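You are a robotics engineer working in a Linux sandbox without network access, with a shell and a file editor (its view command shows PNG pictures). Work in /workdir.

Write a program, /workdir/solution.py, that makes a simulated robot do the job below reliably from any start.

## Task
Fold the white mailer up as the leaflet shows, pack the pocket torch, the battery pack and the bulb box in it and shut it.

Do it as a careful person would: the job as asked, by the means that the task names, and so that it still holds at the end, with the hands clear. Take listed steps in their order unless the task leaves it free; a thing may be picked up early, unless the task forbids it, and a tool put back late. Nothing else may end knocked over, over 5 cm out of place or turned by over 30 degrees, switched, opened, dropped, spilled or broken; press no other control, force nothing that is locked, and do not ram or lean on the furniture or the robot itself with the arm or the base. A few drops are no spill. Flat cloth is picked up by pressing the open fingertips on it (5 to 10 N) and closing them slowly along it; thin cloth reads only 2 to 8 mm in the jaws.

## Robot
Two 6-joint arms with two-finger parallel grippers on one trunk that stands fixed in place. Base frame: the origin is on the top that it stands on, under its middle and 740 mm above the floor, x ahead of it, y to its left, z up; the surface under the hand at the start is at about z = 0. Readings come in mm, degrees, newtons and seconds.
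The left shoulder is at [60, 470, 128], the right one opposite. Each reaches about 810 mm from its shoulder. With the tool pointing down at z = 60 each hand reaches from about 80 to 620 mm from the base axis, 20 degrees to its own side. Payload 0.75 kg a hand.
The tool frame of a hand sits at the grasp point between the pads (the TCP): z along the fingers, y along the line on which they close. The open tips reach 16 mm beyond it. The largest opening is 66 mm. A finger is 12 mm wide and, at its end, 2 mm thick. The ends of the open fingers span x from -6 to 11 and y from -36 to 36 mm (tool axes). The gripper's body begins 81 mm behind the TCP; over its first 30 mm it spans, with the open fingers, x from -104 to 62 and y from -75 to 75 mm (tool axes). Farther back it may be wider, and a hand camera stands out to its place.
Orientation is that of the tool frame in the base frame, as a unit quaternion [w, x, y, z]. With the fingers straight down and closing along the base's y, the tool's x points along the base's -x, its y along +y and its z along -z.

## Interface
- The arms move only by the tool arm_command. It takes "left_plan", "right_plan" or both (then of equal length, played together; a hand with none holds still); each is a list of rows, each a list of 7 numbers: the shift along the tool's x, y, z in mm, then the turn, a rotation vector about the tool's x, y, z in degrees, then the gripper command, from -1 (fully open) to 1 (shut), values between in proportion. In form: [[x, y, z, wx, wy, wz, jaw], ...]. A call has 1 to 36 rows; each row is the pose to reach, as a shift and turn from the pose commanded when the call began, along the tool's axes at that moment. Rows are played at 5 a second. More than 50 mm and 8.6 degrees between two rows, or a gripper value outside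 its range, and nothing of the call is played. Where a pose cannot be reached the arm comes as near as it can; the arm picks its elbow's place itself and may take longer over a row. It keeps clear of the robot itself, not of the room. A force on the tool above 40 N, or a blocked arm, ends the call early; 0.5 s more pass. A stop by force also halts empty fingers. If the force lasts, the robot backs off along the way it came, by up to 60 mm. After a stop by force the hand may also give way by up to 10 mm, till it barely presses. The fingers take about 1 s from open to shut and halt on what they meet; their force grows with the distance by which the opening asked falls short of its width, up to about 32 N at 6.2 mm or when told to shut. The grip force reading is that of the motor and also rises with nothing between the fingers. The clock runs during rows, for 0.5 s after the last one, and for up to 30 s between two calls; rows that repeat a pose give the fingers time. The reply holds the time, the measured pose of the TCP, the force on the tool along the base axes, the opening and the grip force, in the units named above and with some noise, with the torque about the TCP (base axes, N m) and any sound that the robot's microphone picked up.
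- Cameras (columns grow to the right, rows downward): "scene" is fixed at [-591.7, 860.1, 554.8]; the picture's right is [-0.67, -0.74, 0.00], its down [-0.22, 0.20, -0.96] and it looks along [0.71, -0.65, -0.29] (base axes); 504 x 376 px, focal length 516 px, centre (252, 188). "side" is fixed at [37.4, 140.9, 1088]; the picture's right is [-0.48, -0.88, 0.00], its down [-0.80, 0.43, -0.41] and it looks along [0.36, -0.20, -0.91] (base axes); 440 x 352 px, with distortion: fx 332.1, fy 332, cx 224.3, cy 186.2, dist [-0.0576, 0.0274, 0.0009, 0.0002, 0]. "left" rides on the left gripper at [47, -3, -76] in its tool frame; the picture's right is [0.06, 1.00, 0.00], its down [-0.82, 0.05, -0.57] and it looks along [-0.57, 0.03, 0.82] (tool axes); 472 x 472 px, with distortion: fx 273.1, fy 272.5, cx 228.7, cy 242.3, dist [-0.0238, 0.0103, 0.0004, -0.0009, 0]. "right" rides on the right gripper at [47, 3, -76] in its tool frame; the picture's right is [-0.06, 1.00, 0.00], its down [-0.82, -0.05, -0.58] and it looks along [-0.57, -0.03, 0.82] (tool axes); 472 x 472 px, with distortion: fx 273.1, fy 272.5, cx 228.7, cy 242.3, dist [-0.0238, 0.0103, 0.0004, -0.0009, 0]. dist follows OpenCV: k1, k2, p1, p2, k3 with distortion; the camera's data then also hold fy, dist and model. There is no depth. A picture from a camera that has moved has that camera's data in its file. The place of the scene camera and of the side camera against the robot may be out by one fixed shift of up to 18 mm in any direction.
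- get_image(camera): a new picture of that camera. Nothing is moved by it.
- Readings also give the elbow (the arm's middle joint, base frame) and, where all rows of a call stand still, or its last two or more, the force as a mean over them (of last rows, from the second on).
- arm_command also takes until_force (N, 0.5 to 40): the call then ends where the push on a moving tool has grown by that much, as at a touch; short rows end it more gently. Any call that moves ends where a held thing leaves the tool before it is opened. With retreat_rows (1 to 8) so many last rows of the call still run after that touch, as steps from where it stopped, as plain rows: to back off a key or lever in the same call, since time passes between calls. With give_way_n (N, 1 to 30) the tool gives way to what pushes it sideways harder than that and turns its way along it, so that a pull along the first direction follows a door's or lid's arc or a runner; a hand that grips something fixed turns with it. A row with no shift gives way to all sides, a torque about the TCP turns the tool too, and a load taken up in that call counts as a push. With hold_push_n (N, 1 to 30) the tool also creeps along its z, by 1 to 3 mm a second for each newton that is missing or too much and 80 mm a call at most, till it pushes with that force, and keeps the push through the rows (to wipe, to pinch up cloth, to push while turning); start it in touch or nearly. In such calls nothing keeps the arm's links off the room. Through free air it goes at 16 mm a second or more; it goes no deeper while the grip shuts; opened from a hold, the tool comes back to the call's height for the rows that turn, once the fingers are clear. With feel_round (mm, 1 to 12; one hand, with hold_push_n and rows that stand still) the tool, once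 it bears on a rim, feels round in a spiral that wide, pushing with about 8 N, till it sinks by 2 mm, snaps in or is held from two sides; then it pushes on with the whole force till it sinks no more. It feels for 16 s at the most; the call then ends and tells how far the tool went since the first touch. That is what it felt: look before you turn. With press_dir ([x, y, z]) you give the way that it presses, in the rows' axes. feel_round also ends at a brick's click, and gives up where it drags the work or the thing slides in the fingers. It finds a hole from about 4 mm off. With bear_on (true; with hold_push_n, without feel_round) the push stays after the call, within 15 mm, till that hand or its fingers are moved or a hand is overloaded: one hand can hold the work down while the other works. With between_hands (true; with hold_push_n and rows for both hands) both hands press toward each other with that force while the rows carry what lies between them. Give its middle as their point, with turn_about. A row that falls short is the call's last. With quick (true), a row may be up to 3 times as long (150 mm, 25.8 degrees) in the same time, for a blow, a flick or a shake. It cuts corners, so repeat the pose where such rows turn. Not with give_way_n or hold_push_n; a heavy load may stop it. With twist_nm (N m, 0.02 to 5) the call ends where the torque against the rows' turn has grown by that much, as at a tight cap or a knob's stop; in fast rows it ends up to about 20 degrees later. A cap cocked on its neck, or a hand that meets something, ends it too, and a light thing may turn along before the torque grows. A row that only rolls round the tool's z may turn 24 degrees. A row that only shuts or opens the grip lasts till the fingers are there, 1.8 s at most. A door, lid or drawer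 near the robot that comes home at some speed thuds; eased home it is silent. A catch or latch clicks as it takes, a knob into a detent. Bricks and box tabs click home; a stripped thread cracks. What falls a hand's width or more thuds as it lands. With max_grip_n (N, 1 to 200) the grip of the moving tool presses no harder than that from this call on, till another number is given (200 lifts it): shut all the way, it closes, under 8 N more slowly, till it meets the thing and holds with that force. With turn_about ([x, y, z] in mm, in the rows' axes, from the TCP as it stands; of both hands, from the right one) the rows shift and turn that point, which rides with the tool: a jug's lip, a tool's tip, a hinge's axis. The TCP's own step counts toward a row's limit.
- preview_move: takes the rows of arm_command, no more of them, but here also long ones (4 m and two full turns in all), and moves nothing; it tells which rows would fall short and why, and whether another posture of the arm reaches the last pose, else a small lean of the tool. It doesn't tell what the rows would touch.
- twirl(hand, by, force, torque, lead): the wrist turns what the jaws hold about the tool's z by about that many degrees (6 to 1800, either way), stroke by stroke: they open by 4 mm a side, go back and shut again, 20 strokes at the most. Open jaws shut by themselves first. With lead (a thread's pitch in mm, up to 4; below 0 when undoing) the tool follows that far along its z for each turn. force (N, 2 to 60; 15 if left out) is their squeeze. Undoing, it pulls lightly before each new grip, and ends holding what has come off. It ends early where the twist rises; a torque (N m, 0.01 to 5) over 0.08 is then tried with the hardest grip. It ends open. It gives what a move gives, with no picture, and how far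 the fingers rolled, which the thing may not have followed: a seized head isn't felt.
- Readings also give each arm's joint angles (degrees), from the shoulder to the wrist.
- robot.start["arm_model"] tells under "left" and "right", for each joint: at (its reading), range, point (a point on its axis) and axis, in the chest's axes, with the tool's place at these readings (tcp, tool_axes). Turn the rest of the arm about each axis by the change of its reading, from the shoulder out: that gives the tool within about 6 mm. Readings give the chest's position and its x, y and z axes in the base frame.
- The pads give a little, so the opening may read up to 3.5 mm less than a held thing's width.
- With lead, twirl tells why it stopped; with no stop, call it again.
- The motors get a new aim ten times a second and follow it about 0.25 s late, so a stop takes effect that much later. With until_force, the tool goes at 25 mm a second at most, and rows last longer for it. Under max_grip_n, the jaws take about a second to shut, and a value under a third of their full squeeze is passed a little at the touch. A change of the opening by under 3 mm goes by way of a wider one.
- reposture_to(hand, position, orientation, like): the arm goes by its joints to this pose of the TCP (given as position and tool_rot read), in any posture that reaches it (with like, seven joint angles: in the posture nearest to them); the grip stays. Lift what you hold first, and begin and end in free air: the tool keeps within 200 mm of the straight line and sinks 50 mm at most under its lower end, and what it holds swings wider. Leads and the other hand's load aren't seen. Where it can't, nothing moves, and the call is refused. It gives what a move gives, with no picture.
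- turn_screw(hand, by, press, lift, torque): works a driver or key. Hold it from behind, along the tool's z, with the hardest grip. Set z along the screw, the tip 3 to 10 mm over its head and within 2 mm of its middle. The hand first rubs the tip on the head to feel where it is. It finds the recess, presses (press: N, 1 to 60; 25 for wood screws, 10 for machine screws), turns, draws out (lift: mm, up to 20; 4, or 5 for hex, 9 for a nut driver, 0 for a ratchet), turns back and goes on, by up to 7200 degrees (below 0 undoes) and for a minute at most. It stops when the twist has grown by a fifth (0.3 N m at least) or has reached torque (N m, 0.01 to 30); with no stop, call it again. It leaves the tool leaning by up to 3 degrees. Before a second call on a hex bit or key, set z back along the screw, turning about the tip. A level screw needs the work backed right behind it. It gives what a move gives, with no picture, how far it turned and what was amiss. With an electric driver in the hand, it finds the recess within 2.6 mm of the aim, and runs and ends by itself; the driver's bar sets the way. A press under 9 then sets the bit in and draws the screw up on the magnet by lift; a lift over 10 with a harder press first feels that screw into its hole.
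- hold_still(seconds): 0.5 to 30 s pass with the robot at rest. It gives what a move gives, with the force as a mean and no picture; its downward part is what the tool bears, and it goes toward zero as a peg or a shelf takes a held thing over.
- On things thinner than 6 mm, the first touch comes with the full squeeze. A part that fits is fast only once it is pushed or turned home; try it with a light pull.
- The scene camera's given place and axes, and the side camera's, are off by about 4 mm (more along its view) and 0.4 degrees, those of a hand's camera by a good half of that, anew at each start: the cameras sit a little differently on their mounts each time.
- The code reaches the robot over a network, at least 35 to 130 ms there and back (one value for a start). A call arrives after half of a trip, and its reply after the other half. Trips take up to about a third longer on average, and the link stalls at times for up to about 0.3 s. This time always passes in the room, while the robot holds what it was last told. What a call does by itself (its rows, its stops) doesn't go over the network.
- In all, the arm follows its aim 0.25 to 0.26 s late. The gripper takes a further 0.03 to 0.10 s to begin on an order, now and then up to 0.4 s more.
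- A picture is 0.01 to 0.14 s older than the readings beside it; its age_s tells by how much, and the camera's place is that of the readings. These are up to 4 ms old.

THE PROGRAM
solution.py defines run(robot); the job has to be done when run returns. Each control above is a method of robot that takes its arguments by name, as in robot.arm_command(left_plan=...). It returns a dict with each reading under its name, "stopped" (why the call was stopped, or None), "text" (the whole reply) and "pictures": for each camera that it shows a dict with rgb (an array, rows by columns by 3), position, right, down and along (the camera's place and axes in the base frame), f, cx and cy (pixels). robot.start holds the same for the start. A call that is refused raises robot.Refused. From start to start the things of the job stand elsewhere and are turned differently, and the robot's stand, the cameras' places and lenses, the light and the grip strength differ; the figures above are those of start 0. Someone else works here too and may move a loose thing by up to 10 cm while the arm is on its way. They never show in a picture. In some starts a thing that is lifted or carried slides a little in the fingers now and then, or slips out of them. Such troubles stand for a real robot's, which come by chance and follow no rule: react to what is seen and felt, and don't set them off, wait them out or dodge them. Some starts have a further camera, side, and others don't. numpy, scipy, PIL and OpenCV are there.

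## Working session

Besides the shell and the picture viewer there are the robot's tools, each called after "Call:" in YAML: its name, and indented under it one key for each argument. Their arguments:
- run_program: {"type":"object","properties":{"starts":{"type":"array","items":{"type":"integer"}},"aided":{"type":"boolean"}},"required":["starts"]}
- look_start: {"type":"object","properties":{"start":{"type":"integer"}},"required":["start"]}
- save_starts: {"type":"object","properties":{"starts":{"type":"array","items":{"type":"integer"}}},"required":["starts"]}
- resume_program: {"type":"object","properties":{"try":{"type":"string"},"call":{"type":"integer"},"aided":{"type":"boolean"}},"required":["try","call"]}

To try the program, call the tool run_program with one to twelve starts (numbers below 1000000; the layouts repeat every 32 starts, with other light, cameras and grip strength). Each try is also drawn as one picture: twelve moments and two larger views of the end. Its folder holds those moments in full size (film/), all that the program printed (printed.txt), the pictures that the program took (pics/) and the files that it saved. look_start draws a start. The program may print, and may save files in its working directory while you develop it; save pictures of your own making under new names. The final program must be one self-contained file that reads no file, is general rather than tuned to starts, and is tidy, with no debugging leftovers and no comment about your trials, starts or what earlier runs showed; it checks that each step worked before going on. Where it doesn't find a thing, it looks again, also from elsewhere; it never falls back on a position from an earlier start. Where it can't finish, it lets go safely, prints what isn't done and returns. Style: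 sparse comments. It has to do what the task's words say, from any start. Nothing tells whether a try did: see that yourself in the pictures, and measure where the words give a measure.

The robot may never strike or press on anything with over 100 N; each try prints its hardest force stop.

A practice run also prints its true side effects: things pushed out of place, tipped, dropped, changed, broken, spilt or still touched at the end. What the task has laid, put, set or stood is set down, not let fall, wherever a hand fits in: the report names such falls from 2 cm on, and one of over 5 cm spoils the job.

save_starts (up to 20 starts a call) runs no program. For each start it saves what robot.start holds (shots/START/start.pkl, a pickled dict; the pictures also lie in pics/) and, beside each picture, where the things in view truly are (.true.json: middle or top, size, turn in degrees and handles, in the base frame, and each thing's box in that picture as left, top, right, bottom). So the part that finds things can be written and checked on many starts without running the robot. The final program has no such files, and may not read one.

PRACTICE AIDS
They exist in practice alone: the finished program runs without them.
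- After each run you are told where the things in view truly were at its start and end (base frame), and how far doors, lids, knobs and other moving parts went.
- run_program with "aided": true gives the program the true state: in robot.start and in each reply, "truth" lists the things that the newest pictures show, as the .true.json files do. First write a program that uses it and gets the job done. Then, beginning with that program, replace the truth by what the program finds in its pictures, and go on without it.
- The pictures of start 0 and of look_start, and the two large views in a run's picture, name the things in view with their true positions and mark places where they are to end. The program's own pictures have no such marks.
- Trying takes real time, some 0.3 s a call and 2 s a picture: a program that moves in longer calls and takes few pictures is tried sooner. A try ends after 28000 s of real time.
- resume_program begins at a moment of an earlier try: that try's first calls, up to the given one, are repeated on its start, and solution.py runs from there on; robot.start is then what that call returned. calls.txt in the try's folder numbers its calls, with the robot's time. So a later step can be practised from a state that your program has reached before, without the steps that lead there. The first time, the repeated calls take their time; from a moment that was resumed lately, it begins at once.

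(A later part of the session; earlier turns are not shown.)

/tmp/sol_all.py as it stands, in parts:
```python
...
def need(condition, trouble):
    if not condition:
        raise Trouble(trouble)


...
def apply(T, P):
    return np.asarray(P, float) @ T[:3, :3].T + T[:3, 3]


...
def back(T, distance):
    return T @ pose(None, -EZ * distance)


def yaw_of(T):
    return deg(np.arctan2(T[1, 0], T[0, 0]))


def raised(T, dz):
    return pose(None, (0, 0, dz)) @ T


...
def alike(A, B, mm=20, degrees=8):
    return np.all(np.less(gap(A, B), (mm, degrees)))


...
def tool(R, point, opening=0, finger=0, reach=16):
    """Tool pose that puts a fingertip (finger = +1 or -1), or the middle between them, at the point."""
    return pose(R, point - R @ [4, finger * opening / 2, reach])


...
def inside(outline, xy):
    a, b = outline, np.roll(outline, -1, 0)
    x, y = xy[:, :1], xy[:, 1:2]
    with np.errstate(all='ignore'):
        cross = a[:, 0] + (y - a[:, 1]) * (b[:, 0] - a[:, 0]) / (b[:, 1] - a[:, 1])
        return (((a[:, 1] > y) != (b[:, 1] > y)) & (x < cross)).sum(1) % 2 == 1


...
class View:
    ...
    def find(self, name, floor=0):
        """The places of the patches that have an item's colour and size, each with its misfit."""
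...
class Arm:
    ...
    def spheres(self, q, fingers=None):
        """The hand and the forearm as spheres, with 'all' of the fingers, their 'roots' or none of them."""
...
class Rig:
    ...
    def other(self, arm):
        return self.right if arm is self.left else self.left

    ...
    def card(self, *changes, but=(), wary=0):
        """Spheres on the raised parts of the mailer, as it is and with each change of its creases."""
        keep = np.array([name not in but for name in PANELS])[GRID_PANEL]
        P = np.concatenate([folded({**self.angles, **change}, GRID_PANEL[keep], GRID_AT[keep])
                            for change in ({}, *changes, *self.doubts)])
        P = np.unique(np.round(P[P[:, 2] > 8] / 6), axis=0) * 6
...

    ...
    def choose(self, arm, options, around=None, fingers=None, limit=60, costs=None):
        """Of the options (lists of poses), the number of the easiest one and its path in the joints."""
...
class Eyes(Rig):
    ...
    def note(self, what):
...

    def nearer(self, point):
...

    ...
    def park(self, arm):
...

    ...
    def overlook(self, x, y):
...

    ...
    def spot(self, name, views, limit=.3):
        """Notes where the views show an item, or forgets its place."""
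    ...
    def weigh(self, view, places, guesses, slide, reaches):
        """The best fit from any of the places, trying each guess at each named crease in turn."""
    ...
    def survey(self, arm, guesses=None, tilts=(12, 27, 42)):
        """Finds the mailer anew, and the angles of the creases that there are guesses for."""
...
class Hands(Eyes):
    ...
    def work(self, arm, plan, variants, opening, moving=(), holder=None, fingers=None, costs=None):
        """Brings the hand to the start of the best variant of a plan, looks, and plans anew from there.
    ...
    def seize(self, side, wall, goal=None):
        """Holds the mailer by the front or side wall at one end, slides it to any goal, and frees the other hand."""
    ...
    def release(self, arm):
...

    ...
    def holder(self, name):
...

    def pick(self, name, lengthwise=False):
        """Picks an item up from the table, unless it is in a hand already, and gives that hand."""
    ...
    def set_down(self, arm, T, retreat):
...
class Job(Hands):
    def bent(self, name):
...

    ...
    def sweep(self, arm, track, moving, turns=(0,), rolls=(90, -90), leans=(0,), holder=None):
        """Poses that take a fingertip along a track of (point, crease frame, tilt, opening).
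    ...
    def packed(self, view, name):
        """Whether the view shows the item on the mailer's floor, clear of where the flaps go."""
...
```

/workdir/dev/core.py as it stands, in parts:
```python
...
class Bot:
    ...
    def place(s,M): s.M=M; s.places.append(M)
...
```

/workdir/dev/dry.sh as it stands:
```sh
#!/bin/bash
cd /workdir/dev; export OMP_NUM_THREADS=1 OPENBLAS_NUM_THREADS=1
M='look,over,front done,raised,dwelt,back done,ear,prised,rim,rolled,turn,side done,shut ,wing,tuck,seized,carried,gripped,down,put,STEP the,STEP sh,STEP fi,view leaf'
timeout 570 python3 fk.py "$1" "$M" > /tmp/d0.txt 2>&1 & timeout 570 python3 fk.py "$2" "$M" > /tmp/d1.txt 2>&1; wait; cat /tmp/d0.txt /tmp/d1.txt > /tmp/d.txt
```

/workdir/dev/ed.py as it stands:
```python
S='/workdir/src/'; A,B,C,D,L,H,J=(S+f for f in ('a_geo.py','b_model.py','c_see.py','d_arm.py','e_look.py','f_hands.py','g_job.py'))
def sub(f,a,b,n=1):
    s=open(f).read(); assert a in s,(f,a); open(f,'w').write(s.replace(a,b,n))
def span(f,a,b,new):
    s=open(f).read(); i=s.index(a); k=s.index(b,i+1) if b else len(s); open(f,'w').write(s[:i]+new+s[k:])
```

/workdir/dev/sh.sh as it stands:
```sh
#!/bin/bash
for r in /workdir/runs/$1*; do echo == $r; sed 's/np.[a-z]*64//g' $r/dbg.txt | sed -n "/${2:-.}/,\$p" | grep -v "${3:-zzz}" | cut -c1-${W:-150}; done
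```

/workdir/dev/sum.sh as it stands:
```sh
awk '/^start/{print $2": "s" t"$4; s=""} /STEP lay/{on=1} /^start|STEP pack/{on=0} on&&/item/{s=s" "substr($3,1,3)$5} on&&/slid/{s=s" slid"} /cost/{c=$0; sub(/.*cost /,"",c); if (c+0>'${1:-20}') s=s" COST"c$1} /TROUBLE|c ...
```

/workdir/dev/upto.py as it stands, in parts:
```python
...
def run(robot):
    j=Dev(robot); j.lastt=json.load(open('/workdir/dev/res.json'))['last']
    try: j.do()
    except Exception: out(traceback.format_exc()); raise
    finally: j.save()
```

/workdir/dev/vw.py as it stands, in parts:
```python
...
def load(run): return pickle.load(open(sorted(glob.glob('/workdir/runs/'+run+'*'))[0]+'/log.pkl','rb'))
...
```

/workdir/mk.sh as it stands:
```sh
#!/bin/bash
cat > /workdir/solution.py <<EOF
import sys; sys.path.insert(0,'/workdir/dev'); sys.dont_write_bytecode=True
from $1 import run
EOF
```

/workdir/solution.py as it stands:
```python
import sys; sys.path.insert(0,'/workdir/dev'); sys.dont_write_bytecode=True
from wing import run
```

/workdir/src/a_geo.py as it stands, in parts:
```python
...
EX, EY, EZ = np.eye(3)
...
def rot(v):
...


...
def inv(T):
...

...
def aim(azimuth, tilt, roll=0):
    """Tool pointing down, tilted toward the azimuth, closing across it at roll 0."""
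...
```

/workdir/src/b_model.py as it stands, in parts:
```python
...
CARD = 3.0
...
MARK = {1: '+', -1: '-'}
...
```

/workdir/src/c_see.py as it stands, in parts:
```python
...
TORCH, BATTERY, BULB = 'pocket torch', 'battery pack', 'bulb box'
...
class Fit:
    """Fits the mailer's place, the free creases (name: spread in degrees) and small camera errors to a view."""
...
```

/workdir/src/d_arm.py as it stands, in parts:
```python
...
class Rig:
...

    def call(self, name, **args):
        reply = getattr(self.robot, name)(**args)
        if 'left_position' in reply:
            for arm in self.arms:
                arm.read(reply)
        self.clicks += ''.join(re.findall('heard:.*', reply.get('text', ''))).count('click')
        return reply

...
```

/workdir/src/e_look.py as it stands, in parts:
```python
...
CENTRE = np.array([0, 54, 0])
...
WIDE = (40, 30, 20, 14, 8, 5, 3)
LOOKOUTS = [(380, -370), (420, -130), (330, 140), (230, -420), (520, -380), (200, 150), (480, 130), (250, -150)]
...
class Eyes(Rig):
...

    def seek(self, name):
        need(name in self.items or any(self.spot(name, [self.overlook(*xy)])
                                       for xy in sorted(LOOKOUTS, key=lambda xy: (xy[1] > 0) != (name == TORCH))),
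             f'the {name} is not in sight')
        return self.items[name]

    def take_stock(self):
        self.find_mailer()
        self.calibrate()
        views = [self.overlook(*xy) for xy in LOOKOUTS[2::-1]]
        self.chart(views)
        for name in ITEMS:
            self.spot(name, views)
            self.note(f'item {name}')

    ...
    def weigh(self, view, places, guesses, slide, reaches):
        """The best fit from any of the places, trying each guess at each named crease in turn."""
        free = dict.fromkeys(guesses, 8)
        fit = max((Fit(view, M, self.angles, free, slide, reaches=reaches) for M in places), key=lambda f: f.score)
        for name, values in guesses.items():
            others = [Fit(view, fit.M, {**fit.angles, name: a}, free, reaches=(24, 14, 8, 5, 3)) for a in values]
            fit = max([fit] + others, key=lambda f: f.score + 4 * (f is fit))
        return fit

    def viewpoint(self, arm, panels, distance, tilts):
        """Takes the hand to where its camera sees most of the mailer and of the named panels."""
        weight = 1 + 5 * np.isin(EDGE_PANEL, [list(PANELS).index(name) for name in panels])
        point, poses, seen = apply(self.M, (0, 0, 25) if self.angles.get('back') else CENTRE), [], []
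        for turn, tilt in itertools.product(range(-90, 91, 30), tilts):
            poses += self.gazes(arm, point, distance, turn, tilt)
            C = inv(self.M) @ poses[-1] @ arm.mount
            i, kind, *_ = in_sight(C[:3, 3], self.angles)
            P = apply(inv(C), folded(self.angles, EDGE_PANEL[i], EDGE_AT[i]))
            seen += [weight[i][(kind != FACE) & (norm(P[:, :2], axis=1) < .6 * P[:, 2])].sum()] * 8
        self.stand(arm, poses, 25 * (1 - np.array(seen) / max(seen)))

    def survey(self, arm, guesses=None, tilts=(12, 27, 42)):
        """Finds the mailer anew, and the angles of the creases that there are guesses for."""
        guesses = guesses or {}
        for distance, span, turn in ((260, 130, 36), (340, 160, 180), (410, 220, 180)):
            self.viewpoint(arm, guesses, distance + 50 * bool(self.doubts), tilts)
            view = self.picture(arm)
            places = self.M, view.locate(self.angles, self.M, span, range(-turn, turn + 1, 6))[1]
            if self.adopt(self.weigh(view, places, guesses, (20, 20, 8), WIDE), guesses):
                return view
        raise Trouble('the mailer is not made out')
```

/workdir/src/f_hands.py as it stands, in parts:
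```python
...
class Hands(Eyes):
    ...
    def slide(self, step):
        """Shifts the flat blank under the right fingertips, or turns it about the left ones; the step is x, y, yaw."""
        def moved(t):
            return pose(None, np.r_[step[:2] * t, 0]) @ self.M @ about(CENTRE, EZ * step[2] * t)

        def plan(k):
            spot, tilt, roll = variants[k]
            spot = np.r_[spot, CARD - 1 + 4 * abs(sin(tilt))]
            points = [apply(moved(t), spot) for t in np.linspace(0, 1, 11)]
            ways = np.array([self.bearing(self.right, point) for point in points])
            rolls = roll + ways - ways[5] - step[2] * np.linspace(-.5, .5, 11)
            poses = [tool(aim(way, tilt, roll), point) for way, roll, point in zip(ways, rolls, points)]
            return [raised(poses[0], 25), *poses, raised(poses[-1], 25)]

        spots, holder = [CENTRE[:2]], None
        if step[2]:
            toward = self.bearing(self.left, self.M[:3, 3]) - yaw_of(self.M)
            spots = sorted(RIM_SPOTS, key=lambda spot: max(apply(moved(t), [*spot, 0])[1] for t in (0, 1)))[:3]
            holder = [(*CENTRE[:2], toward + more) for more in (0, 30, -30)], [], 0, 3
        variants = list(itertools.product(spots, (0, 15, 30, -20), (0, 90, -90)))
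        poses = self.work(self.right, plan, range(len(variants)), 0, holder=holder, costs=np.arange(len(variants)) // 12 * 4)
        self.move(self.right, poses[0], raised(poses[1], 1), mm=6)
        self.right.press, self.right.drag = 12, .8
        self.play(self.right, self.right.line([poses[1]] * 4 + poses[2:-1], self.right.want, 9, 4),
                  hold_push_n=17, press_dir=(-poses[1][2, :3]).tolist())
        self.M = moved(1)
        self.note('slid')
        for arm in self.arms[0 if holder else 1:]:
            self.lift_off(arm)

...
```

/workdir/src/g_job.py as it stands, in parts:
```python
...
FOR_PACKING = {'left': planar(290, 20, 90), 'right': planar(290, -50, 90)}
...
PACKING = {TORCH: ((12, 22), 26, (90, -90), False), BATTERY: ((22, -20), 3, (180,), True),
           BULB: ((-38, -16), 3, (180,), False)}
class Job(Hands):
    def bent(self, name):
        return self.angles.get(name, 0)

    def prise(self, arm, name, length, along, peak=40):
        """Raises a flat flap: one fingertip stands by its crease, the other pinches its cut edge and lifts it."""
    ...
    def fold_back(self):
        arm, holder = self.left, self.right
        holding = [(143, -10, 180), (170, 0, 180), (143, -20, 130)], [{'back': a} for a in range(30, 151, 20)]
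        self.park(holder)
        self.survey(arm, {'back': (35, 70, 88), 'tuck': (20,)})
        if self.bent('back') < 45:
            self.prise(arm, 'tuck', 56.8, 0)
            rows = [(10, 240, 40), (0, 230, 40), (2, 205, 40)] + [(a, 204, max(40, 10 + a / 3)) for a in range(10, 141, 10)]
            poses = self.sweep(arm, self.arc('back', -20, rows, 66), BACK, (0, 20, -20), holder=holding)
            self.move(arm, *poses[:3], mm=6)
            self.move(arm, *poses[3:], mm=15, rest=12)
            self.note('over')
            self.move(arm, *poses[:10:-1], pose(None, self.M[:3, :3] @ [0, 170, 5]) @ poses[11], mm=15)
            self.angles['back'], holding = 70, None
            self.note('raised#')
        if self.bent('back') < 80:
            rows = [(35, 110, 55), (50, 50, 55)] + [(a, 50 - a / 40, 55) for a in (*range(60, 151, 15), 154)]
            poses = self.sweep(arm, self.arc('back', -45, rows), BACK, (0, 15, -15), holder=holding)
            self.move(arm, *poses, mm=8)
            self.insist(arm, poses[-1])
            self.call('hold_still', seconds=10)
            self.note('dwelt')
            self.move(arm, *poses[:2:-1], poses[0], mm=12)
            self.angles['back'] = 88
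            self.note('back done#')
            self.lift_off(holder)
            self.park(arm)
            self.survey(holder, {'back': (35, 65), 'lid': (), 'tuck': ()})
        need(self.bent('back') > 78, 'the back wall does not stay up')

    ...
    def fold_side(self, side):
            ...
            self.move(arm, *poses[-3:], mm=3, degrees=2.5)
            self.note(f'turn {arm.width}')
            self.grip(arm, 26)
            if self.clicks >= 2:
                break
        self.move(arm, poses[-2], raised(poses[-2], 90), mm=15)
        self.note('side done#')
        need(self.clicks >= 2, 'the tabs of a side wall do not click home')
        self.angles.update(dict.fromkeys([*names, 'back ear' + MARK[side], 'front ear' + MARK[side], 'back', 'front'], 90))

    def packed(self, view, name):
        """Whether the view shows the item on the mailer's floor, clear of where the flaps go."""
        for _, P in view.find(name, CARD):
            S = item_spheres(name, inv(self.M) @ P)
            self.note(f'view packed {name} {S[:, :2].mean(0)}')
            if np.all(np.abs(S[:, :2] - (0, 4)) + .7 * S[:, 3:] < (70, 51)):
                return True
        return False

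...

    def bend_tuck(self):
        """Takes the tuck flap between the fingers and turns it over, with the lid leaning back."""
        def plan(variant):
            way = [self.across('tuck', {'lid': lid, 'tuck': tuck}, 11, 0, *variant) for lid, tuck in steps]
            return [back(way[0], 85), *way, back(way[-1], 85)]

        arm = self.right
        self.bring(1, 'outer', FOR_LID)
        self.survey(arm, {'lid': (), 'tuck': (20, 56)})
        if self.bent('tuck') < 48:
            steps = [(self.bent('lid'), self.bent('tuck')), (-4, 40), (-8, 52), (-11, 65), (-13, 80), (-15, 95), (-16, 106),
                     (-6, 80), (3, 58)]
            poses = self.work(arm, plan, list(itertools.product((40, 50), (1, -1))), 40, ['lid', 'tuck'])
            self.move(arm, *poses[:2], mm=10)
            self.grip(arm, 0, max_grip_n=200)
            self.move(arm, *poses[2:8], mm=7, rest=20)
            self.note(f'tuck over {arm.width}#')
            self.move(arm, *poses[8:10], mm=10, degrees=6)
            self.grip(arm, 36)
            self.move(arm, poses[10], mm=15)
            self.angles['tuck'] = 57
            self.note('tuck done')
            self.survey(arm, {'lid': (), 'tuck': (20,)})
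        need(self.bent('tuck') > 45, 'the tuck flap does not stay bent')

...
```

```bash
cd /workdir/dev; cat > /tmp/e.py <<'EOF'
import sys; sys.path.insert(0,'/workdir/dev')
from ed import *
sub(H,"hold_push_n=17","hold_push_n=14")
sub(J,"""    def bent(self, name):
        return self.angles.get(name, 0)

""","")
sub(D,"""    def call(self, name, **args):""","""    def bent(self, name):
        return self.angles.get(name, 0)

    def call(self, name, **args):""")
sub(L,"(0, 0, 25) if self.angles.get('back') else CENTRE","(0, 0, 25) if self.bent('back') > 45 else CENTRE")
sub(L,"""        fit = max((Fit(view, M, self.angles, free, slide, reaches=reaches) for M in places), key=lambda f: f.score)
""","""        fits = [Fit(view, M, self.angles, free, slide, reaches=reaches) for M in places]
        fit = max(fits + [Fit(view, self.M, self.angles, free)], key=lambda f: f.score)
""")
sub(L,"""        guesses = guesses or {}
""","""        guesses = guesses or {}
        raised_parts = ['front'] * (self.bent('front') > 45) + ['back', 'lid'] * (self.bent('back') > 45)
        loose = {**dict.fromkeys(raised_parts, ()), **guesses}
""")
sub(L,"self.weigh(view, places, guesses, (20, 20, 8), WIDE), guesses)","self.weigh(view, places, loose, (20, 20, 8), WIDE), loose)")
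span(L,"    def seek(self, name):","    def take_stock",'''    def search(self, name):
        places = sorted(LOOKOUTS, key=lambda xy: (xy[1] > 0) != (name == TORCH))
        return name in self.items or any(self.spot(name, [self.overlook(*xy)]) for xy in places)

    def seek(self, name):
        need(self.search(name), f'the {name} is not in sight')
        return self.items[name]

''')
sub(J,"'front ear' + MARK[side], 'back', 'front'], 90))","'front ear' + MARK[side]], 90))")
span(J,"    def packed(self","    def bend_tuck",'''    def put_in(self, name):
        def plan(roll):
            T = self.M @ tool(aim(90, tilt, roll) @ rot(EY * arm.lean), [x, y + tilt / 10, CARD + 4.5 + tilt / 12])
            return [back(T, 90), T]

        (x, y), tilt, rolls, lengthwise = PACKING[name]
        if not self.holder(name):
            arm = self.nearer(self.seek(name)[:3, 3])
            if not alike(self.M, FOR_PACKING[arm.name]):
                self.seize(-1, 'outer', FOR_PACKING[arm.name])
            self.release(self.right)
            self.park(self.other(arm))
            self.survey(arm, {'lid': ()})
        arm = self.pick(name, lengthwise)
        self.set_down(arm, self.work(arm, plan, rolls, None)[1], 90)
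        self.inside.add(name)
        self.note('put#')

    def pack(self):
        def within(place):
            return np.all(np.abs(apply(inv(self.M), place[:3, 3])[:2]) < (78, 52))

        for name in PACKING:
            if name not in self.inside:
                self.put_in(name)
        self.park(self.left)
        view = self.survey(self.right, tilts=(4, 9))
        for name in PACKING:
            if not any(within(place) for _, place in view.find(name, CARD)):
                self.note(f'view unseen {name}')
                if self.search(name) and not within(self.items[name]):
                    self.inside.remove(name)
        need(len(self.inside) == len(PACKING), 'an item lies outside the mailer')

''')
EOF
python3 /tmp/e.py; W=150 sh sh.sh 052_start9 'STEP the back' | head -32
cat > tc.py <<'EOF'
from vw import *
import sys
j=pickle.load(open('/workdir/runs/052_start9/mark_141.pkl','rb'))
print(j.M[:2,3],yaw_of(j.M)); F=j.fixtures; print(F[(F[:,0]>300)&(F[:,2]==0)][:,:2].T)
EOF
python3 tc.py
```

```text
== /workdir/runs/052_start9
141 STEP the back wall: M(-1,-1,0) r(-114,39,104) e(-1,1,-2) F(1,0,2) clock 203
144 look 389 0.89 0.00 back~0 tuck~1: M(-1,-1,0)
144 work -1 cost 2: M(-1,-1,0)
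149 look 141 0.99 0.00 : M(-4,0,0)
153 prised 43.7: tuck=6 M(-4,3,0) l(0,234,18) e(-1,-2,-3) F(-1,4,7)
156 look 149 0.99 0.00 tuck~6: M(-4,0,-1)
156 work -1 cost 0: M(-4,0,-1)
160 look 139 1.00 0.00 : M(-4,0,-1)
164 prised 45.3: tuck=10 M(-3,-1,-1) l(2,235,18) e(2,-2,-3) F(-1,6,5)
167 look 145 0.99 0.00 tuck~10: M(-3,0,-1)
167 work [  0 -90   0] cost 3: M(-3,0,-1)
168 work hold [143 -10 180] 20 180 cost 42: M(-3,0,-1)
173 look 184 0.80 0.00 : M(-2,-2,-1)
180 look 277 0.85 0.00 : M(-2,-1,-1)
183 over: back=129 lid=9 r+=2 tuck=16 w+=-10 M(-2,-2,0) l(22,-119,169) e(1,1,7) F(-6,16,-1)
185 raised: back=122 lid=5 tuck=13 w+=-2 M(-2,-2,0) l(21,199,233) e(1,-1,2) F(4,-4,2)
185 work [  0 -90   0] cost 15: M(-2,-2,0)
189 look 31 0.84 0.00 : M(0,1,0)
193 dwelt: back=145 be+=-19 be-=-19 lid=2 w+=-8 M(1,-10,3) l(45,10,28) e(-1,-8,19) F(-1,0,12)
195 back done: back=124 be+=-7 be-=-7 w+=-6 M(1,-10,3) l(45,143,61) e(0,-1,-1) F(3,-5,-4)
201 look 228 0.35 0.02 back~57 lid~0 tuck~15: back=77 w+=-8 M(-2,-61,-24) t11
204 look 93 0.11 0.15 back~34 lid~1 tuck~15: back=74 lid=-0 M(0,-60,-21)
207 look 122 0.21 0.12 back~90 lid~2 tuck~15: M(0,-60,-21)
208 TROUBLE the mailer is not made out: M(0,-60,-21) r(-143,59,289) e(0,1,0) F(1,9,4)
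211 STEP the back wall: M(0,-60,-21) r(-143,59,289) e(0,1,0) F(1,8,4) clock 326
215 look 314 0.74 0.00 back~73 tuck~17: M(-4,-2,0)
215 work [  0 -90   0] cost 14: M(-4,-2,0)
218 work hold [170   0 180] 40 0 cost 6: M(-4,-2,0)
222 look 228 0.73 0.00 : M(-3,-2,0)
230 look 30 0.97 0.00 : r+=-0 M(-3,-2,0)
234 dwelt: back=144 be+=-17 be-=-17 M(-3,-2,0) l(49,13,31) e(12,1,24) F(7,-3,6)
[ 216.7 -111.5] -2.0109598351651856
[[ 605.  535.  530.  525.  520.  515.  505.  500.  495.  490.  480.  475.  470.  465.  460.  455.  455.  520.  520.  520.  525.  540.  555.  565.]
 [-360. -335. -310. -285. -260. -235. -210. -185. -160. -135. -110.  -85.  -60.  -35.  -10.   15.   40.   65.   90.  115.  140.  165.  190.  215.]]
```

```bash
cd /workdir/dev; cat > tc.py <<'EOF'
from vw import *
import sys
def test(path):
    j=pickle.load(open(path,'rb')); j.log=[]
    class Stop(Exception): pass
    arm=j.left; j.angles['tuck']=12
    rows = [(10, 240, 40), (0, 230, 40), (2, 205, 40)] + [(a, 204, max(40, 10 + a / 3)) for a in range(10, 141, 10)]
    got={}
    def hold(a,work,*r): got['w']=work; raise Stop
    j.hold=hold; j.go=lambda *a:None; j.note=lambda *a:None
    try: j.sweep(arm, j.arc('back', -20, rows, 66), BACK, (0, 20, -20), holder=([(143,-10,180)],[]))
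    except Stop: pass
    around=np.concatenate([j.card(*[{'back': a} for a in range(30, 151, 20)])]+[arm.spheres(q,'all') for q in got['w']])
    res=[]
    for x,y,az in itertools.product((143,170,195,-143,-170,-195),(-15,),(180,150,120,90,60,30,0,210)):
        if (x>0)!=(az>=90) and az!=90: continue
        opts=list(itertools.product((10,20,30,40,50),(0,180)))
        T=[tool(aim(az,t,r),[x,y,CARD+5*sin(t)-1]) for t,r in opts]
        try:
            k,p=j.choose(j.right,[[j.M@raised(t,25),j.M@t] for t in T],around,'roots'); res.append((round(j.cost),x,az,opts[k]))
        except Trouble: pass
    print(path[14:],sorted(res)[:12])
test('/workdir/runs/052_start9/mark_141.pkl'); test('/workdir/runs/052_start1/mark_209.pkl')
EOF
time python3 tc.py
```

```text
052_start9/mark_141.pkl [(1, -195, 30, (30, 0)), (3, -195, 60, (40, 0)), (6, -170, 30, (40, 0)), (19, -143, 0, (30, 180)), (22, -170, 0, (30, 0)), (22, 170, 150, (30, 0)), (22, 195, 120, (10, 180)), (24, -195, 0, (50, 0)), (27, 195, 150, (20, 0)), (28, 170, 180, (30, 0)), (32, 195, 210, (10, 0)), (33, 170, 210, (30, 0))]
052_start1/mark_209.pkl [(1, -195, 0, (30, 0)), (2, -195, 30, (30, 0)), (2, -170, 0, (40, 0)), (3, -195, 60, (40, 0)), (4, 195, 150, (10, 180)), (6, -170, 30, (40, 0)), (7, 195, 120, (30, 180)), (8, 195, 180, (10, 180)), (10, 170, 150, (30, 180)), (10, 170, 180, (20, 180)), (13, -143, 0, (40, 0)), (20, 143, 180, (30, 180))]
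real	0m3.411s
user	0m2.922s
sys	0m0.587s
```

```bash
cd /workdir/dev; cat > /tmp/e.py <<'EOF'
import sys; sys.path.insert(0,'/workdir/dev')
from ed import *
sub(J,"holding = [(143, -10, 180), (170, 0, 180), (143, -20, 130)], [{'back': a} for a in range(30, 151, 20)]",
"holding = [(-185, -12, 30), (-185, -12, 0), (-185, -12, 60), (180, -12, 150)], [{'back': a} for a in range(30, 151, 20)]")
EOF
python3 /tmp/e.py; cd ..; cp -r src bak/src_054; ./mk.sh full; SHORT=1 dev/dry.sh '[9]' '[12]'; sh dev/sum.sh; grep -n "hold\|TROUBLE\|Error" /tmp/d.txt | head -20
```

```text
9:     close 15 left -4 STEP finding the things poc(318,93) poc(525,205) bat(334,-423) bat(225,-500) slid slid slid t131
12:  poc(327,112) poc(390,205) bul(424,-448) bul(525,-500) slid slid slid slid slid t191
15: 65 work hold [  0.   54.  -72.9] 40 0 cost 4:
35: 63 work hold [   0.    54.  -137.7] 40 0 cost 5:
39: 85 work hold [  0.   54.  -81.8] 40 0 cost 5:
43:107 work hold [  0.   54.  -35.5] 40 0 cost 5:
```

Call:
run_program:
  starts: [41,44,40,47]
  aided: true

```text
start 41: the program crashed; ended at 200 s after 132 calls; force stops 0; side effects: none; picture: runs/054_start41/film.png
truly, at the start (base frame, mm): white mailer middle [174.0, -313.0, 2.0], turned -5.0 degrees; pocket torch middle [318.0, 93.0, 9.0], turned -18.0 degrees; white mailer inside top [175.0, -309.0, 3.0], turned -5.0 degrees; battery pack middle [334.0, -423.0, 8.0], turned -133.0 degrees; bulb box middle [426.0, -397.0, 8.0], turned 92.0 degrees; driver block middle [453.0, 440.0, 13.0], turned -90.0 degrees; lens disc middle [358.0, 435.0, 9.0], turned -90.0 degrees; alloy thumb nut middle [433.0, 380.0, 9.0], turned 90.0 degrees; lens disc middle [358.0, 360.0, 9.0], turned -90.0 degrees; reflector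 cup middle [278.0, 435.0, 12.0], turned -90.0 degrees; alloy thumb nut middle [483.0, 335.0, 9.0], turned 90.0 degrees; reflector cup middle [278.0, 360.0, 12.0], turned -90.0 degrees; lens disc middle [358.0, 285.0, 9.0], turned -90.0 degrees; switch cap middle [438.0, 285.0, 8.0], turned -90.0 degrees; lamp module middle [208.0, 435.0, 8.0], turned -90.0 degrees; lamp module middle [208.0, 360.0, 8.0], turned -90.0 degrees
truly, at the end (base frame, mm): white mailer middle [211.0, -112.0, 2.0], turned -3.0 degrees; pocket torch middle [400.0, 189.0, 9.0], turned -40.0 degrees; white mailer inside top [211.0, -108.0, 3.0], turned -3.0 degrees; battery pack middle [368.0, -487.0, 8.0], turned 176.0 degrees; bulb box middle [426.0, -397.0, 8.0], turned 92.0 degrees; lens disc middle [358.0, 360.0, 9.0], turned -90.0 degrees; lens disc middle [358.0, 435.0, 9.0], turned -90.0 degrees; reflector cup middle [278.0, 360.0, 12.0], turned -90.0 degrees; alloy thumb nut middle [433.0, 380.0, 9.0], turned 90.0 degrees; reflector cup middle [278.0, 435.0, 12.0], turned -90.0 degrees; lens disc middle [358.0, 285.0, 9.0], turned -90.0 degrees; reflector cup middle [278.0, 285.0, 12.0], turned -90.0 degrees; driver block middle [453.0, 440.0, 13.0], turned -90.0 degrees; switch cap middle [438.0, 285.0, 8.0], turned -90.0 degrees; lamp module middle [208.0, 360.0, 8.0], turned -90.0 degrees; alloy thumb nut middle [483.0, 335.0, 9.0], turned 90.0 degrees
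truly, parts that move: white mailer lid turns from 90 (shut) to 0 (open) degrees: -0 at the start, -0 to -0 on the way, -0 at the end; white mailer back wall turns from 90 (shut) to 0 (open) degrees: -0 at the start, -0 to 0.1 on the way, 0 at the end; white mailer right lid wing turns from 90 (shut) to 0 (open) degrees: 0 at the start, 0 to 0.4 on the way, 0.4 at the end; white mailer tuck flap turns from 90 (shut) to 0 (open) degrees: -0 at the start, -0 to -0 on the way, 0 at the end; white mailer left lid wing turns from 90 (shut) to 0 (open) degrees: 0 at the start, 0 to 0.3 on the way, 0.3 at the end; white mailer right back ear turns from 90 (shut) to 0 (open) degrees: 0 at the start, 0 to 0.4 on the way, 0.4 at the end; white mailer left back ear turns from 90 (shut) to 0 (open) degrees: 0 at the start, 0 to 0.5 on the way, 0.4 at the end; white mailer left outer wall turns from 90 (shut) to 0 (open) degrees: -0 at the start, -0 to 0.1 on the way, 0 at the end
Traceback (most recent call last):
  File "/workdir/dev/full.py", line 5, in run
    try: j.do()
         ~~~~^^
  File "/tmp/sol_all.py", line 1592, in do
    steps[0][1]()
    ~~~~~~~~~~~^^
  File "/tmp/sol_all.py", line 1348, in fold_back
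    self.survey(arm, {'back': (35, 70, 88), 'tuck': (20,)})
    ~~~~~~~~~~~^^^^^^^^^^^^^^^^^^^^^^^^^^^^^^^^^^^^^^^^^^^^
  File "/tmp/sol_all.py", line 991, in survey
    raised_parts = ['front'] * (self.bent('front') > 45) + ['back', 'lid'] * (self.bent('back') > 45)
                   ~~~~~~~~~~^~~~~~~~~~~~~~~~~~~~~~~~~~~
TypeError: can't multiply sequence by non-int of type 'numpy.bool'

start 44: the program crashed; ended at 301 s after 201 calls; force stops 0; side effects: none; picture: runs/054_start44/film.png
truly, at the start (base frame, mm): white mailer middle [260.0, -274.0, 2.0], turned 102.0 degrees; pocket torch middle [327.0, 112.0, 9.0], turned 44.0 degrees; white mailer inside top [256.0, -275.0, 3.0], turned 102.0 degrees; battery pack middle [484.0, -381.0, 8.0], turned 121.0 degrees; bulb box middle [424.0, -448.0, 8.0], turned 13.0 degrees; lens disc middle [408.0, 435.0, 9.0], turned -90.0 degrees; reflector cup middle [328.0, 435.0, 12.0], turned -90.0 degrees; driver block middle [503.0, 440.0, 13.0], turned -90.0 degrees; lens disc middle [408.0, 360.0, 9.0], turned -90.0 degrees; alloy thumb nut middle [483.0, 380.0, 9.0], turned 90.0 degrees; reflector cup middle [328.0, 360.0, 12.0], turned -90.0 degrees; lamp module middle [258.0, 435.0, 8.0], turned -90.0 degrees; lamp module middle [258.0, 360.0, 8.0], turned -90.0 degrees; lens disc middle [408.0, 285.0, 9.0], turned -90.0 degrees; alloy thumb nut middle [533.0, 335.0, 9.0], turned 90.0 degrees; reflector cup middle [328.0, 285.0, 12.0], turned -90.0 degrees
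truly, at the end (base frame, mm): white mailer middle [219.0, -114.0, 2.0], turned 2.0 degrees; pocket torch middle [416.0, 188.0, 9.0], turned 52.0 degrees; white mailer inside top [219.0, -110.0, 3.0], turned 2.0 degrees; battery pack middle [528.0, -441.0, 8.0], turned 93.0 degrees; bulb box middle [435.0, -516.0, 8.0], turned 83.0 degrees; reflector cup middle [328.0, 360.0, 12.0], turned -90.0 degrees; reflector cup middle [328.0, 435.0, 12.0], turned -90.0 degrees; lens disc middle [408.0, 360.0, 9.0], turned -90.0 degrees; lens disc middle [408.0, 435.0, 9.0], turned -90.0 degrees; lamp module middle [258.0, 360.0, 8.0], turned -90.0 degrees; reflector cup middle [328.0, 285.0, 12.0], turned -90.0 degrees; lamp module middle [258.0, 435.0, 8.0], turned -90.0 degrees; lens disc middle [408.0, 285.0, 9.0], turned -90.0 degrees; lamp module middle [258.0, 285.0, 8.0], turned -90.0 degrees; alloy thumb nut middle [483.0, 380.0, 9.0], turned 90.0 degrees; driver block middle [503.0, 440.0, 13.0], turned -90.0 degrees
truly, parts that move: white mailer back wall turns from 90 (shut) to 0 (open) degrees: -0 at the start, -0 to 0.1 on the way, 0 at the end; white mailer right back ear turns from 90 (shut) to 0 (open) degrees: 0 at the start, 0 to 0.2 on the way, 0.2 at the end; white mailer right outer wall turns from 90 (shut) to 0 (open) degrees: -0 at the start, -0 to 0.1 on the way, 0 at the end; white mailer front wall turns from 90 (shut) to 0 (open) degrees: 0 at the start, 0 to 147 on the way, 87.3 at the end; white mailer left back ear turns from 90 (shut) to 0 (open) degrees: 0 at the start, 0 to 0.4 on the way, 0.4 at the end; white mailer right wall top turns from 90 (shut) to 0 (open) degrees: 0 at the start, 0 to 0 on the way, 0 at the end; white mailer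 right inner wall turns from 90 (shut) to 0 (open) degrees: 0 at the start, 0 to 0 on the way, -0 at the end; white mailer right front ear turns from 90 (shut) to 0 (open) degrees: -0 at the start, -27.9 to 0.2 on the way, -12.9 at the end
Traceback (most recent call last):
  File "/workdir/dev/full.py", line 5, in run
    try: j.do()
         ~~~~^^
  File "/tmp/sol_all.py", line 1592, in do
    steps[0][1]()
    ~~~~~~~~~~~^^
  File "/tmp/sol_all.py", line 1348, in fold_back
    self.survey(arm, {'back': (35, 70, 88), 'tuck': (20,)})
    ~~~~~~~~~~~^^^^^^^^^^^^^^^^^^^^^^^^^^^^^^^^^^^^^^^^^^^^
  File "/tmp/sol_all.py", line 991, in survey
    raised_parts = ['front'] * (self.bent('front') > 45) + ['back', 'lid'] * (self.bent('back') > 45)
                   ~~~~~~~~~~^~~~~~~~~~~~~~~~~~~~~~~~~~~
TypeError: can't multiply sequence by non-int of type 'numpy.bool'

start 40: the program crashed; ended at 238 s after 165 calls; force stops 0; side effects: none; picture: runs/054_start40/film.png
truly, at the start (base frame, mm): white mailer middle [242.0, -116.0, 2.0], turned 39.0 degrees; pocket torch middle [437.0, 150.0, 9.0], turned 155.0 degrees; white mailer inside top [240.0, -113.0, 3.0], turned 39.0 degrees; battery pack middle [193.0, -331.0, 8.0], turned -56.0 degrees; bulb box middle [438.0, -428.0, 8.0], turned -8.0 degrees; lens disc middle [408.0, 435.0, 9.0], turned -90.0 degrees; reflector cup middle [328.0, 435.0, 12.0], turned -90.0 degrees; driver block middle [503.0, 440.0, 13.0], turned -90.0 degrees; lens disc middle [408.0, 360.0, 9.0], turned -90.0 degrees; alloy thumb nut middle [483.0, 380.0, 9.0], turned 90.0 degrees; reflector cup middle [328.0, 360.0, 12.0], turned -90.0 degrees; lamp module middle [258.0, 435.0, 8.0], turned -90.0 degrees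; lamp module middle [258.0, 360.0, 8.0], turned -90.0 degrees; lens disc middle [408.0, 285.0, 9.0], turned -90.0 degrees; alloy thumb nut middle [533.0, 335.0, 9.0], turned 90.0 degrees; reflector cup middle [328.0, 285.0, 12.0], turned -90.0 degrees
truly, at the end (base frame, mm): white mailer middle [228.0, -107.0, 2.0], turned 3.0 degrees; pocket torch middle [437.0, 150.0, 9.0], turned 155.0 degrees; white mailer inside top [227.0, -103.0, 3.0], turned 3.0 degrees; battery pack middle [318.0, -378.0, 8.0], turned -71.0 degrees; bulb box middle [438.0, -428.0, 8.0], turned -8.0 degrees; reflector cup middle [328.0, 360.0, 12.0], turned -90.0 degrees; reflector cup middle [328.0, 435.0, 12.0], turned -90.0 degrees; lens disc middle [408.0, 360.0, 9.0], turned -90.0 degrees; lens disc middle [408.0, 435.0, 9.0], turned -90.0 degrees; lamp module middle [258.0, 360.0, 8.0], turned -90.0 degrees; reflector cup middle [328.0, 285.0, 12.0], turned -90.0 degrees; lamp module middle [258.0, 435.0, 8.0], turned -90.0 degrees; lens disc middle [408.0, 285.0, 9.0], turned -90.0 degrees; lamp module middle [258.0, 285.0, 8.0], turned -90.0 degrees; alloy thumb nut middle [483.0, 380.0, 9.0], turned 90.0 degrees; driver block middle [503.0, 440.0, 13.0], turned -90.0 degrees
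truly, parts that move: white mailer left outer wall turns from 90 (shut) to 0 (open) degrees: -0 at the start, -0 to 0.3 on the way, 0 at the end; white mailer left back ear turns from 90 (shut) to 0 (open) degrees: 0 at the start, 0 to 0.3 on the way, 0.3 at the end; white mailer back wall turns from 90 (shut) to 0 (open) degrees: -0 at the start, -0 to 0.2 on the way, 0 at the end; white mailer left wall top turns from 90 (shut) to 0 (open) degrees: 0 at the start, 0 to 0 on the way, 0 at the end; white mailer left front ear turns from 90 (shut) to 0 (open) degrees: -0 at the start, -27.9 to 0.3 on the way, -12.9 at the end; white mailer left inner wall turns from 90 (shut) to 0 (open) degrees: 0 at the start, 0 to 0 on the way, 0 at the end; white mailer front wall turns from 90 (shut) to 0 (open) degrees: 0 at the start, 0 to 146.6 on the way, 87 at the end; white mailer left lid wing turns from 90 (shut) to 0 (open) degrees: 0 at the start, 0 to 0.2 on the way, 0.2 at the end
At laying the blank ready: a move fell short
Traceback (most recent call last):
  File "/workdir/dev/full.py", line 5, in run
    try: j.do()
         ~~~~^^
  File "/tmp/sol_all.py", line 1592, in do
    steps[0][1]()
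    ~~~~~~~~~~~^^
  File "/tmp/sol_all.py", line 1348, in fold_back
    self.survey(arm, {'back': (35, 70, 88), 'tuck': (20,)})
    ~~~~~~~~~~~^^^^^^^^^^^^^^^^^^^^^^^^^^^^^^^^^^^^^^^^^^^^
  File "/tmp/sol_all.py", line 991, in survey
    raised_parts = ['front'] * (self.bent('front') > 45) + ['back', 'lid'] * (self.bent('back') > 45)
                   ~~~~~~~~~~^~~~~~~~~~~~~~~~~~~~~~~~~~~
TypeError: can't multiply sequence by non-int of type 'numpy.bool'

start 47: the program crashed; ended at 311 s after 221 calls; force stops 0; side effects: none; picture: runs/054_start47/film.png
truly, at the start (base frame, mm): white mailer middle [230.0, -99.0, 2.0], turned -92.0 degrees; pocket torch middle [414.0, 149.0, 9.0], turned -25.0 degrees; white mailer inside top [234.0, -99.0, 3.0], turned -92.0 degrees; battery pack middle [415.0, -280.0, 8.0], turned 153.0 degrees; bulb box middle [313.0, -386.0, 8.0], turned 17.0 degrees; driver block middle [453.0, 440.0, 13.0], turned -90.0 degrees; lens disc middle [358.0, 435.0, 9.0], turned -90.0 degrees; alloy thumb nut middle [433.0, 380.0, 9.0], turned 90.0 degrees; lens disc middle [358.0, 360.0, 9.0], turned -90.0 degrees; reflector cup middle [278.0, 435.0, 12.0], turned -90.0 degrees; alloy thumb nut middle [483.0, 335.0, 9.0], turned 90.0 degrees; reflector cup middle [278.0, 360.0, 12.0], turned -90.0 degrees; white mailer right lid wing middle [392.0, -206.0, 2.0], turned to 0.0 degrees (shut 90.0, open 0.0); white mailer right inner wall middle [222.0, -288.0, 2.0], turned to 0.0 degrees (shut 90.0, open 0.0); white mailer right back ear middle [308.0, -210.0, 2.0], turned to 0.0 degrees (shut 90.0, open 0.0); lens disc middle [358.0, 285.0, 9.0], turned -90.0 degrees
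truly, at the end (base frame, mm): white mailer middle [212.0, -114.0, 2.0], turned 2.0 degrees; pocket torch middle [414.0, 149.0, 9.0], turned -25.0 degrees; white mailer inside top [212.0, -110.0, 3.0], turned 2.0 degrees; battery pack middle [462.0, -396.0, 8.0], turned 101.0 degrees; bulb box middle [342.0, -439.0, 8.0], turned 6.0 degrees; lens disc middle [358.0, 360.0, 9.0], turned -90.0 degrees; lens disc middle [358.0, 435.0, 9.0], turned -90.0 degrees; reflector cup middle [278.0, 360.0, 12.0], turned -90.0 degrees; reflector cup middle [278.0, 435.0, 12.0], turned -90.0 degrees; alloy thumb nut middle [433.0, 380.0, 9.0], turned 90.0 degrees; lens disc middle [358.0, 285.0, 9.0], turned -90.0 degrees; reflector cup middle [278.0, 285.0, 12.0], turned -90.0 degrees; driver block middle [453.0, 440.0, 13.0], turned -90.0 degrees; lamp module middle [208.0, 360.0, 8.0], turned -90.0 degrees; switch cap middle [438.0, 285.0, 8.0], turned -90.0 degrees; lamp module middle [208.0, 435.0, 8.0], turned -90.0 degrees
truly, parts that move: white mailer right lid wing turns from 90 (shut) to 0 (open) degrees: 0 at the start, 0 to 0.2 on the way, 0.2 at the end; white mailer right inner wall turns from 90 (shut) to 0 (open) degrees: 0 at the start, 0 to 0.4 on the way, 0.3 at the end; white mailer right back ear turns from 90 (shut) to 0 (open) degrees: 0 at the start, 0 to 0.3 on the way, 0.3 at the end; white mailer right outer wall turns from 90 (shut) to 0 (open) degrees: -0 at the start, -0 to 0.8 on the way, 0 at the end; white mailer right wall top turns from 90 (shut) to 0 (open) degrees: 0 at the start, -0.4 to 0 on the way, -0.4 at the end; white mailer right front ear turns from 90 (shut) to 0 (open) degrees: -0 at the start, -37.3 to 0.1 on the way, -18.2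 at the end; white mailer back wall turns from 90 (shut) to 0 (open) degrees: -0 at the start, -0 to 0.1 on the way, 0 at the end; white mailer front wall turns from 90 (shut) to 0 (open) degrees: 0 at the start, 0 to 149.2 on the way, 88.6 at the end
Traceback (most recent call last):
  File "/workdir/dev/full.py", line 5, in run
    try: j.do()
         ~~~~^^
  File "/tmp/sol_all.py", line 1592, in do
    steps[0][1]()
    ~~~~~~~~~~~^^
  File "/tmp/sol_all.py", line 1348, in fold_back
    self.survey(arm, {'back': (35, 70, 88), 'tuck': (20,)})
    ~~~~~~~~~~~^^^^^^^^^^^^^^^^^^^^^^^^^^^^^^^^^^^^^^^^^^^^
  File "/tmp/sol_all.py", line 991, in survey
    raised_parts = ['front'] * (self.bent('front') > 45) + ['back', 'lid'] * (self.bent('back') > 45)
                   ~~~~~~~~~~^~~~~~~~~~~~~~~~~~~~~~~~~~~
TypeError: can't multiply sequence by non-int of type 'numpy.bool'
```

```bash
cd /workdir/dev; cat > /tmp/e.py <<'EOF'
import sys; sys.path.insert(0,'/workdir/dev')
from ed import *
sub(L,"""        raised_parts = ['front'] * (self.bent('front') > 45) + ['back', 'lid'] * (self.bent('back') > 45)
        loose = {**dict.fromkeys(raised_parts, ()), **guesses}
""","""        loose = {name: () for name, wall in (('front', 'front'), ('back', 'back'), ('lid', 'back')) if self.bent(wall) > 45}
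        loose.update(guesses)
""")
EOF
python3 /tmp/e.py; W=250 sh sh.sh 054 . . >/dev/null; for s in 40 41 44 47; do echo == $s; grep -h "!!\|TROUBLE\|REFUSED\|slid\|prised\|cal \|cost [2-9][0-9]\|front done" ../runs/054_start$s/dbg.txt | cut -c1-260; done; ./dry.sh '[9]' '[12]'; sh sum.sh; grep -n "hold\|TROUBLE\|Error" /tmp/d.txt | head -20
```

```text
== 40
 25 cal 13 10 [-0.3  0.4 -0.6  0.4  1.6  1.4] [ 1.2  0.7 -0.3 -4.   0.7  3.9]: M(3,-1,0)
  48 !!  right hand out of reach, approached as far as the arm can: row 4 (row 4: the arm would meet the robot's body; short by 6.0 mm and 0.0 degrees)
 49 TROUBLE a move fell short: M(5,-2,0) r(-173,-141,12) e(0,0,0) F(1,0,3)
 52 REFUSED it found no way there; nothing moved [ 17.  -13.  151.4  33.5  51.6  49.8] [ 17.  -13.1 151.5  33.4  51.6  49.9]: M(5,-2,0) l(393,326,221) e(1,1,0) F(0,0,-4)
 82 slid: M(9,0,0) r(6,53,2) e(6,-1,0) F(-10,1,16)
105 slid: M(3,11,9) r(-105,-79,3) e(0,1,1) F(6,-7,14)
121 slid: M(9,11,0) r(2,59,2) e(1,4,-1) F(8,6,15)
135 prised 60.0: front=40 M(4,3,0) r(41,-77,21) e(1,1,1) F(-2,-6,11)
157 front done: front=87 fe+=-13 fe-=-13 M(3,6,0) r(31,-130,86) e(1,1,1) F(5,1,-2)
== 41
 24 cal 9 9 [-1.  -0.  -0.1  1.7  0.3 -3.2] [ 0.6 -0.1  0.2 -1.  -1.8 -2.2]: M(-7,-1,0)
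 76 slid: M(-5,-11,0) r(0,59,5) e(0,4,2) F(-2,-9,10)
 88 slid: M(-5,3,-1) r(0,58,3) e(0,4,0) F(-2,-11,15)
102 prised 60.1: front=40 M(-3,2,-1) r(41,-76,22) e(1,2,2) F(-1,-6,13)
125 front done: front=89 fe+=-20 fe-=-20 M(-3,2,0) r(30,-130,86) e(0,1,1) F(4,2,-2)
== 44
 24 cal 13 10 [-0.2 -0.4  0.1  0.8 -0.5  1. ] [-1.3 -0.4  0.4  3.4 -0.3 -2.3]: M(-1,2,-1)
 95 slid: M(-4,3,-4) r(3,50,2) e(2,-4,-1) F(-5,9,14)
117 slid: M(7,14,14) r(-181,-4,4) e(9,-4,0) F(6,-11,24)
141 slid: M(1,12,10) r(-94,-79,3) e(11,1,0) F(10,-13,36)
156 slid: M(-1,4,0) r(-2,61,1) e(-2,6,-1) F(1,-9,14)
171 prised 58.7: front=40 M(-1,1,0) r(40,-77,22) e(0,0,2) F(-2,-7,11)
194 front done: front=87 fe+=-13 fe-=-13 M(-1,2,0) r(29,-130,85) e(-1,1,0) F(2,2,-2)
== 47
 24 cal 12 9 [-1.   0.   0.2  1.5 -0.8  3.6] [-1.1 -0.2  0.   2.2 -0.8  1.5]: M(0,-6,0)
 74 slid: M(-5,-3,-1) r(-6,59,4) e(-6,4,0) F(-8,5,15)
103 slid: M(-7,-1,0) r(-4,57,3) e(-4,3,1) F(-10,3,15)
126 slid: M(-10,17,-15) r(192,2,5) e(2,2,2) F(-2,-11,17)
141 slid: M(-4,-1,0) r(-3,56,3) e(-3,2,0) F(0,11,16)
162 slid: M(3,13,-8) r(108,-80,5) e(3,0,2) F(-9,-8,16)
178 slid: M(-7,2,1) r(-3,59,2) e(-3,5,-1) F(2,-10,16)
191 prised 60.3: front=39 M(-5,2,0) r(40,-76,22) e(0,2,1) F(-2,-6,12)
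214 front done: front=89 fe+=-18 fe-=-18 M(-5,1,1) r(30,-131,86) e(0,-1,1) F(4,2,-2)
9:     close 15 left -4 STEP finding the things poc(318,93) poc(525,205) bat(334,-423) bat(225,-500) slid slid slid COST27:235 COST27:276 COST26:327 COST27:358 AttributeError: 'NoneType' object has no attribute 'find' t6
12:  poc(327,112) poc(390,205) bul(424,-448) bul(525,-500) slid slid slid slid slid COST27:277 COST27:318 COST27:369 COST24:400 AttributeError: 'NoneType' object has no attribute 'find' t686
15: 65 work hold [  0.   54.  -72.9] 40 0 cost 4:
23:107 work hold [ 15  38 -90] 30 0 cost 4:
26:140 work hold [-185  -12   30] 30 0 cost 4:
58:AttributeError: 'NoneType' object has no attribute 'find'
73: 63 work hold [   0.    54.  -137.7] 40 0 cost 5:
77: 85 work hold [  0.   54.  -81.8] 40 0 cost 5:
81:107 work hold [  0.   54.  -35.5] 40 0 cost 5:
89:150 work hold [ 15  38 -90] 30 180 cost 4:
92:183 work hold [180 -12 150] 20 180 cost 3:
124:AttributeError: 'NoneType' object has no attribute 'find'
```

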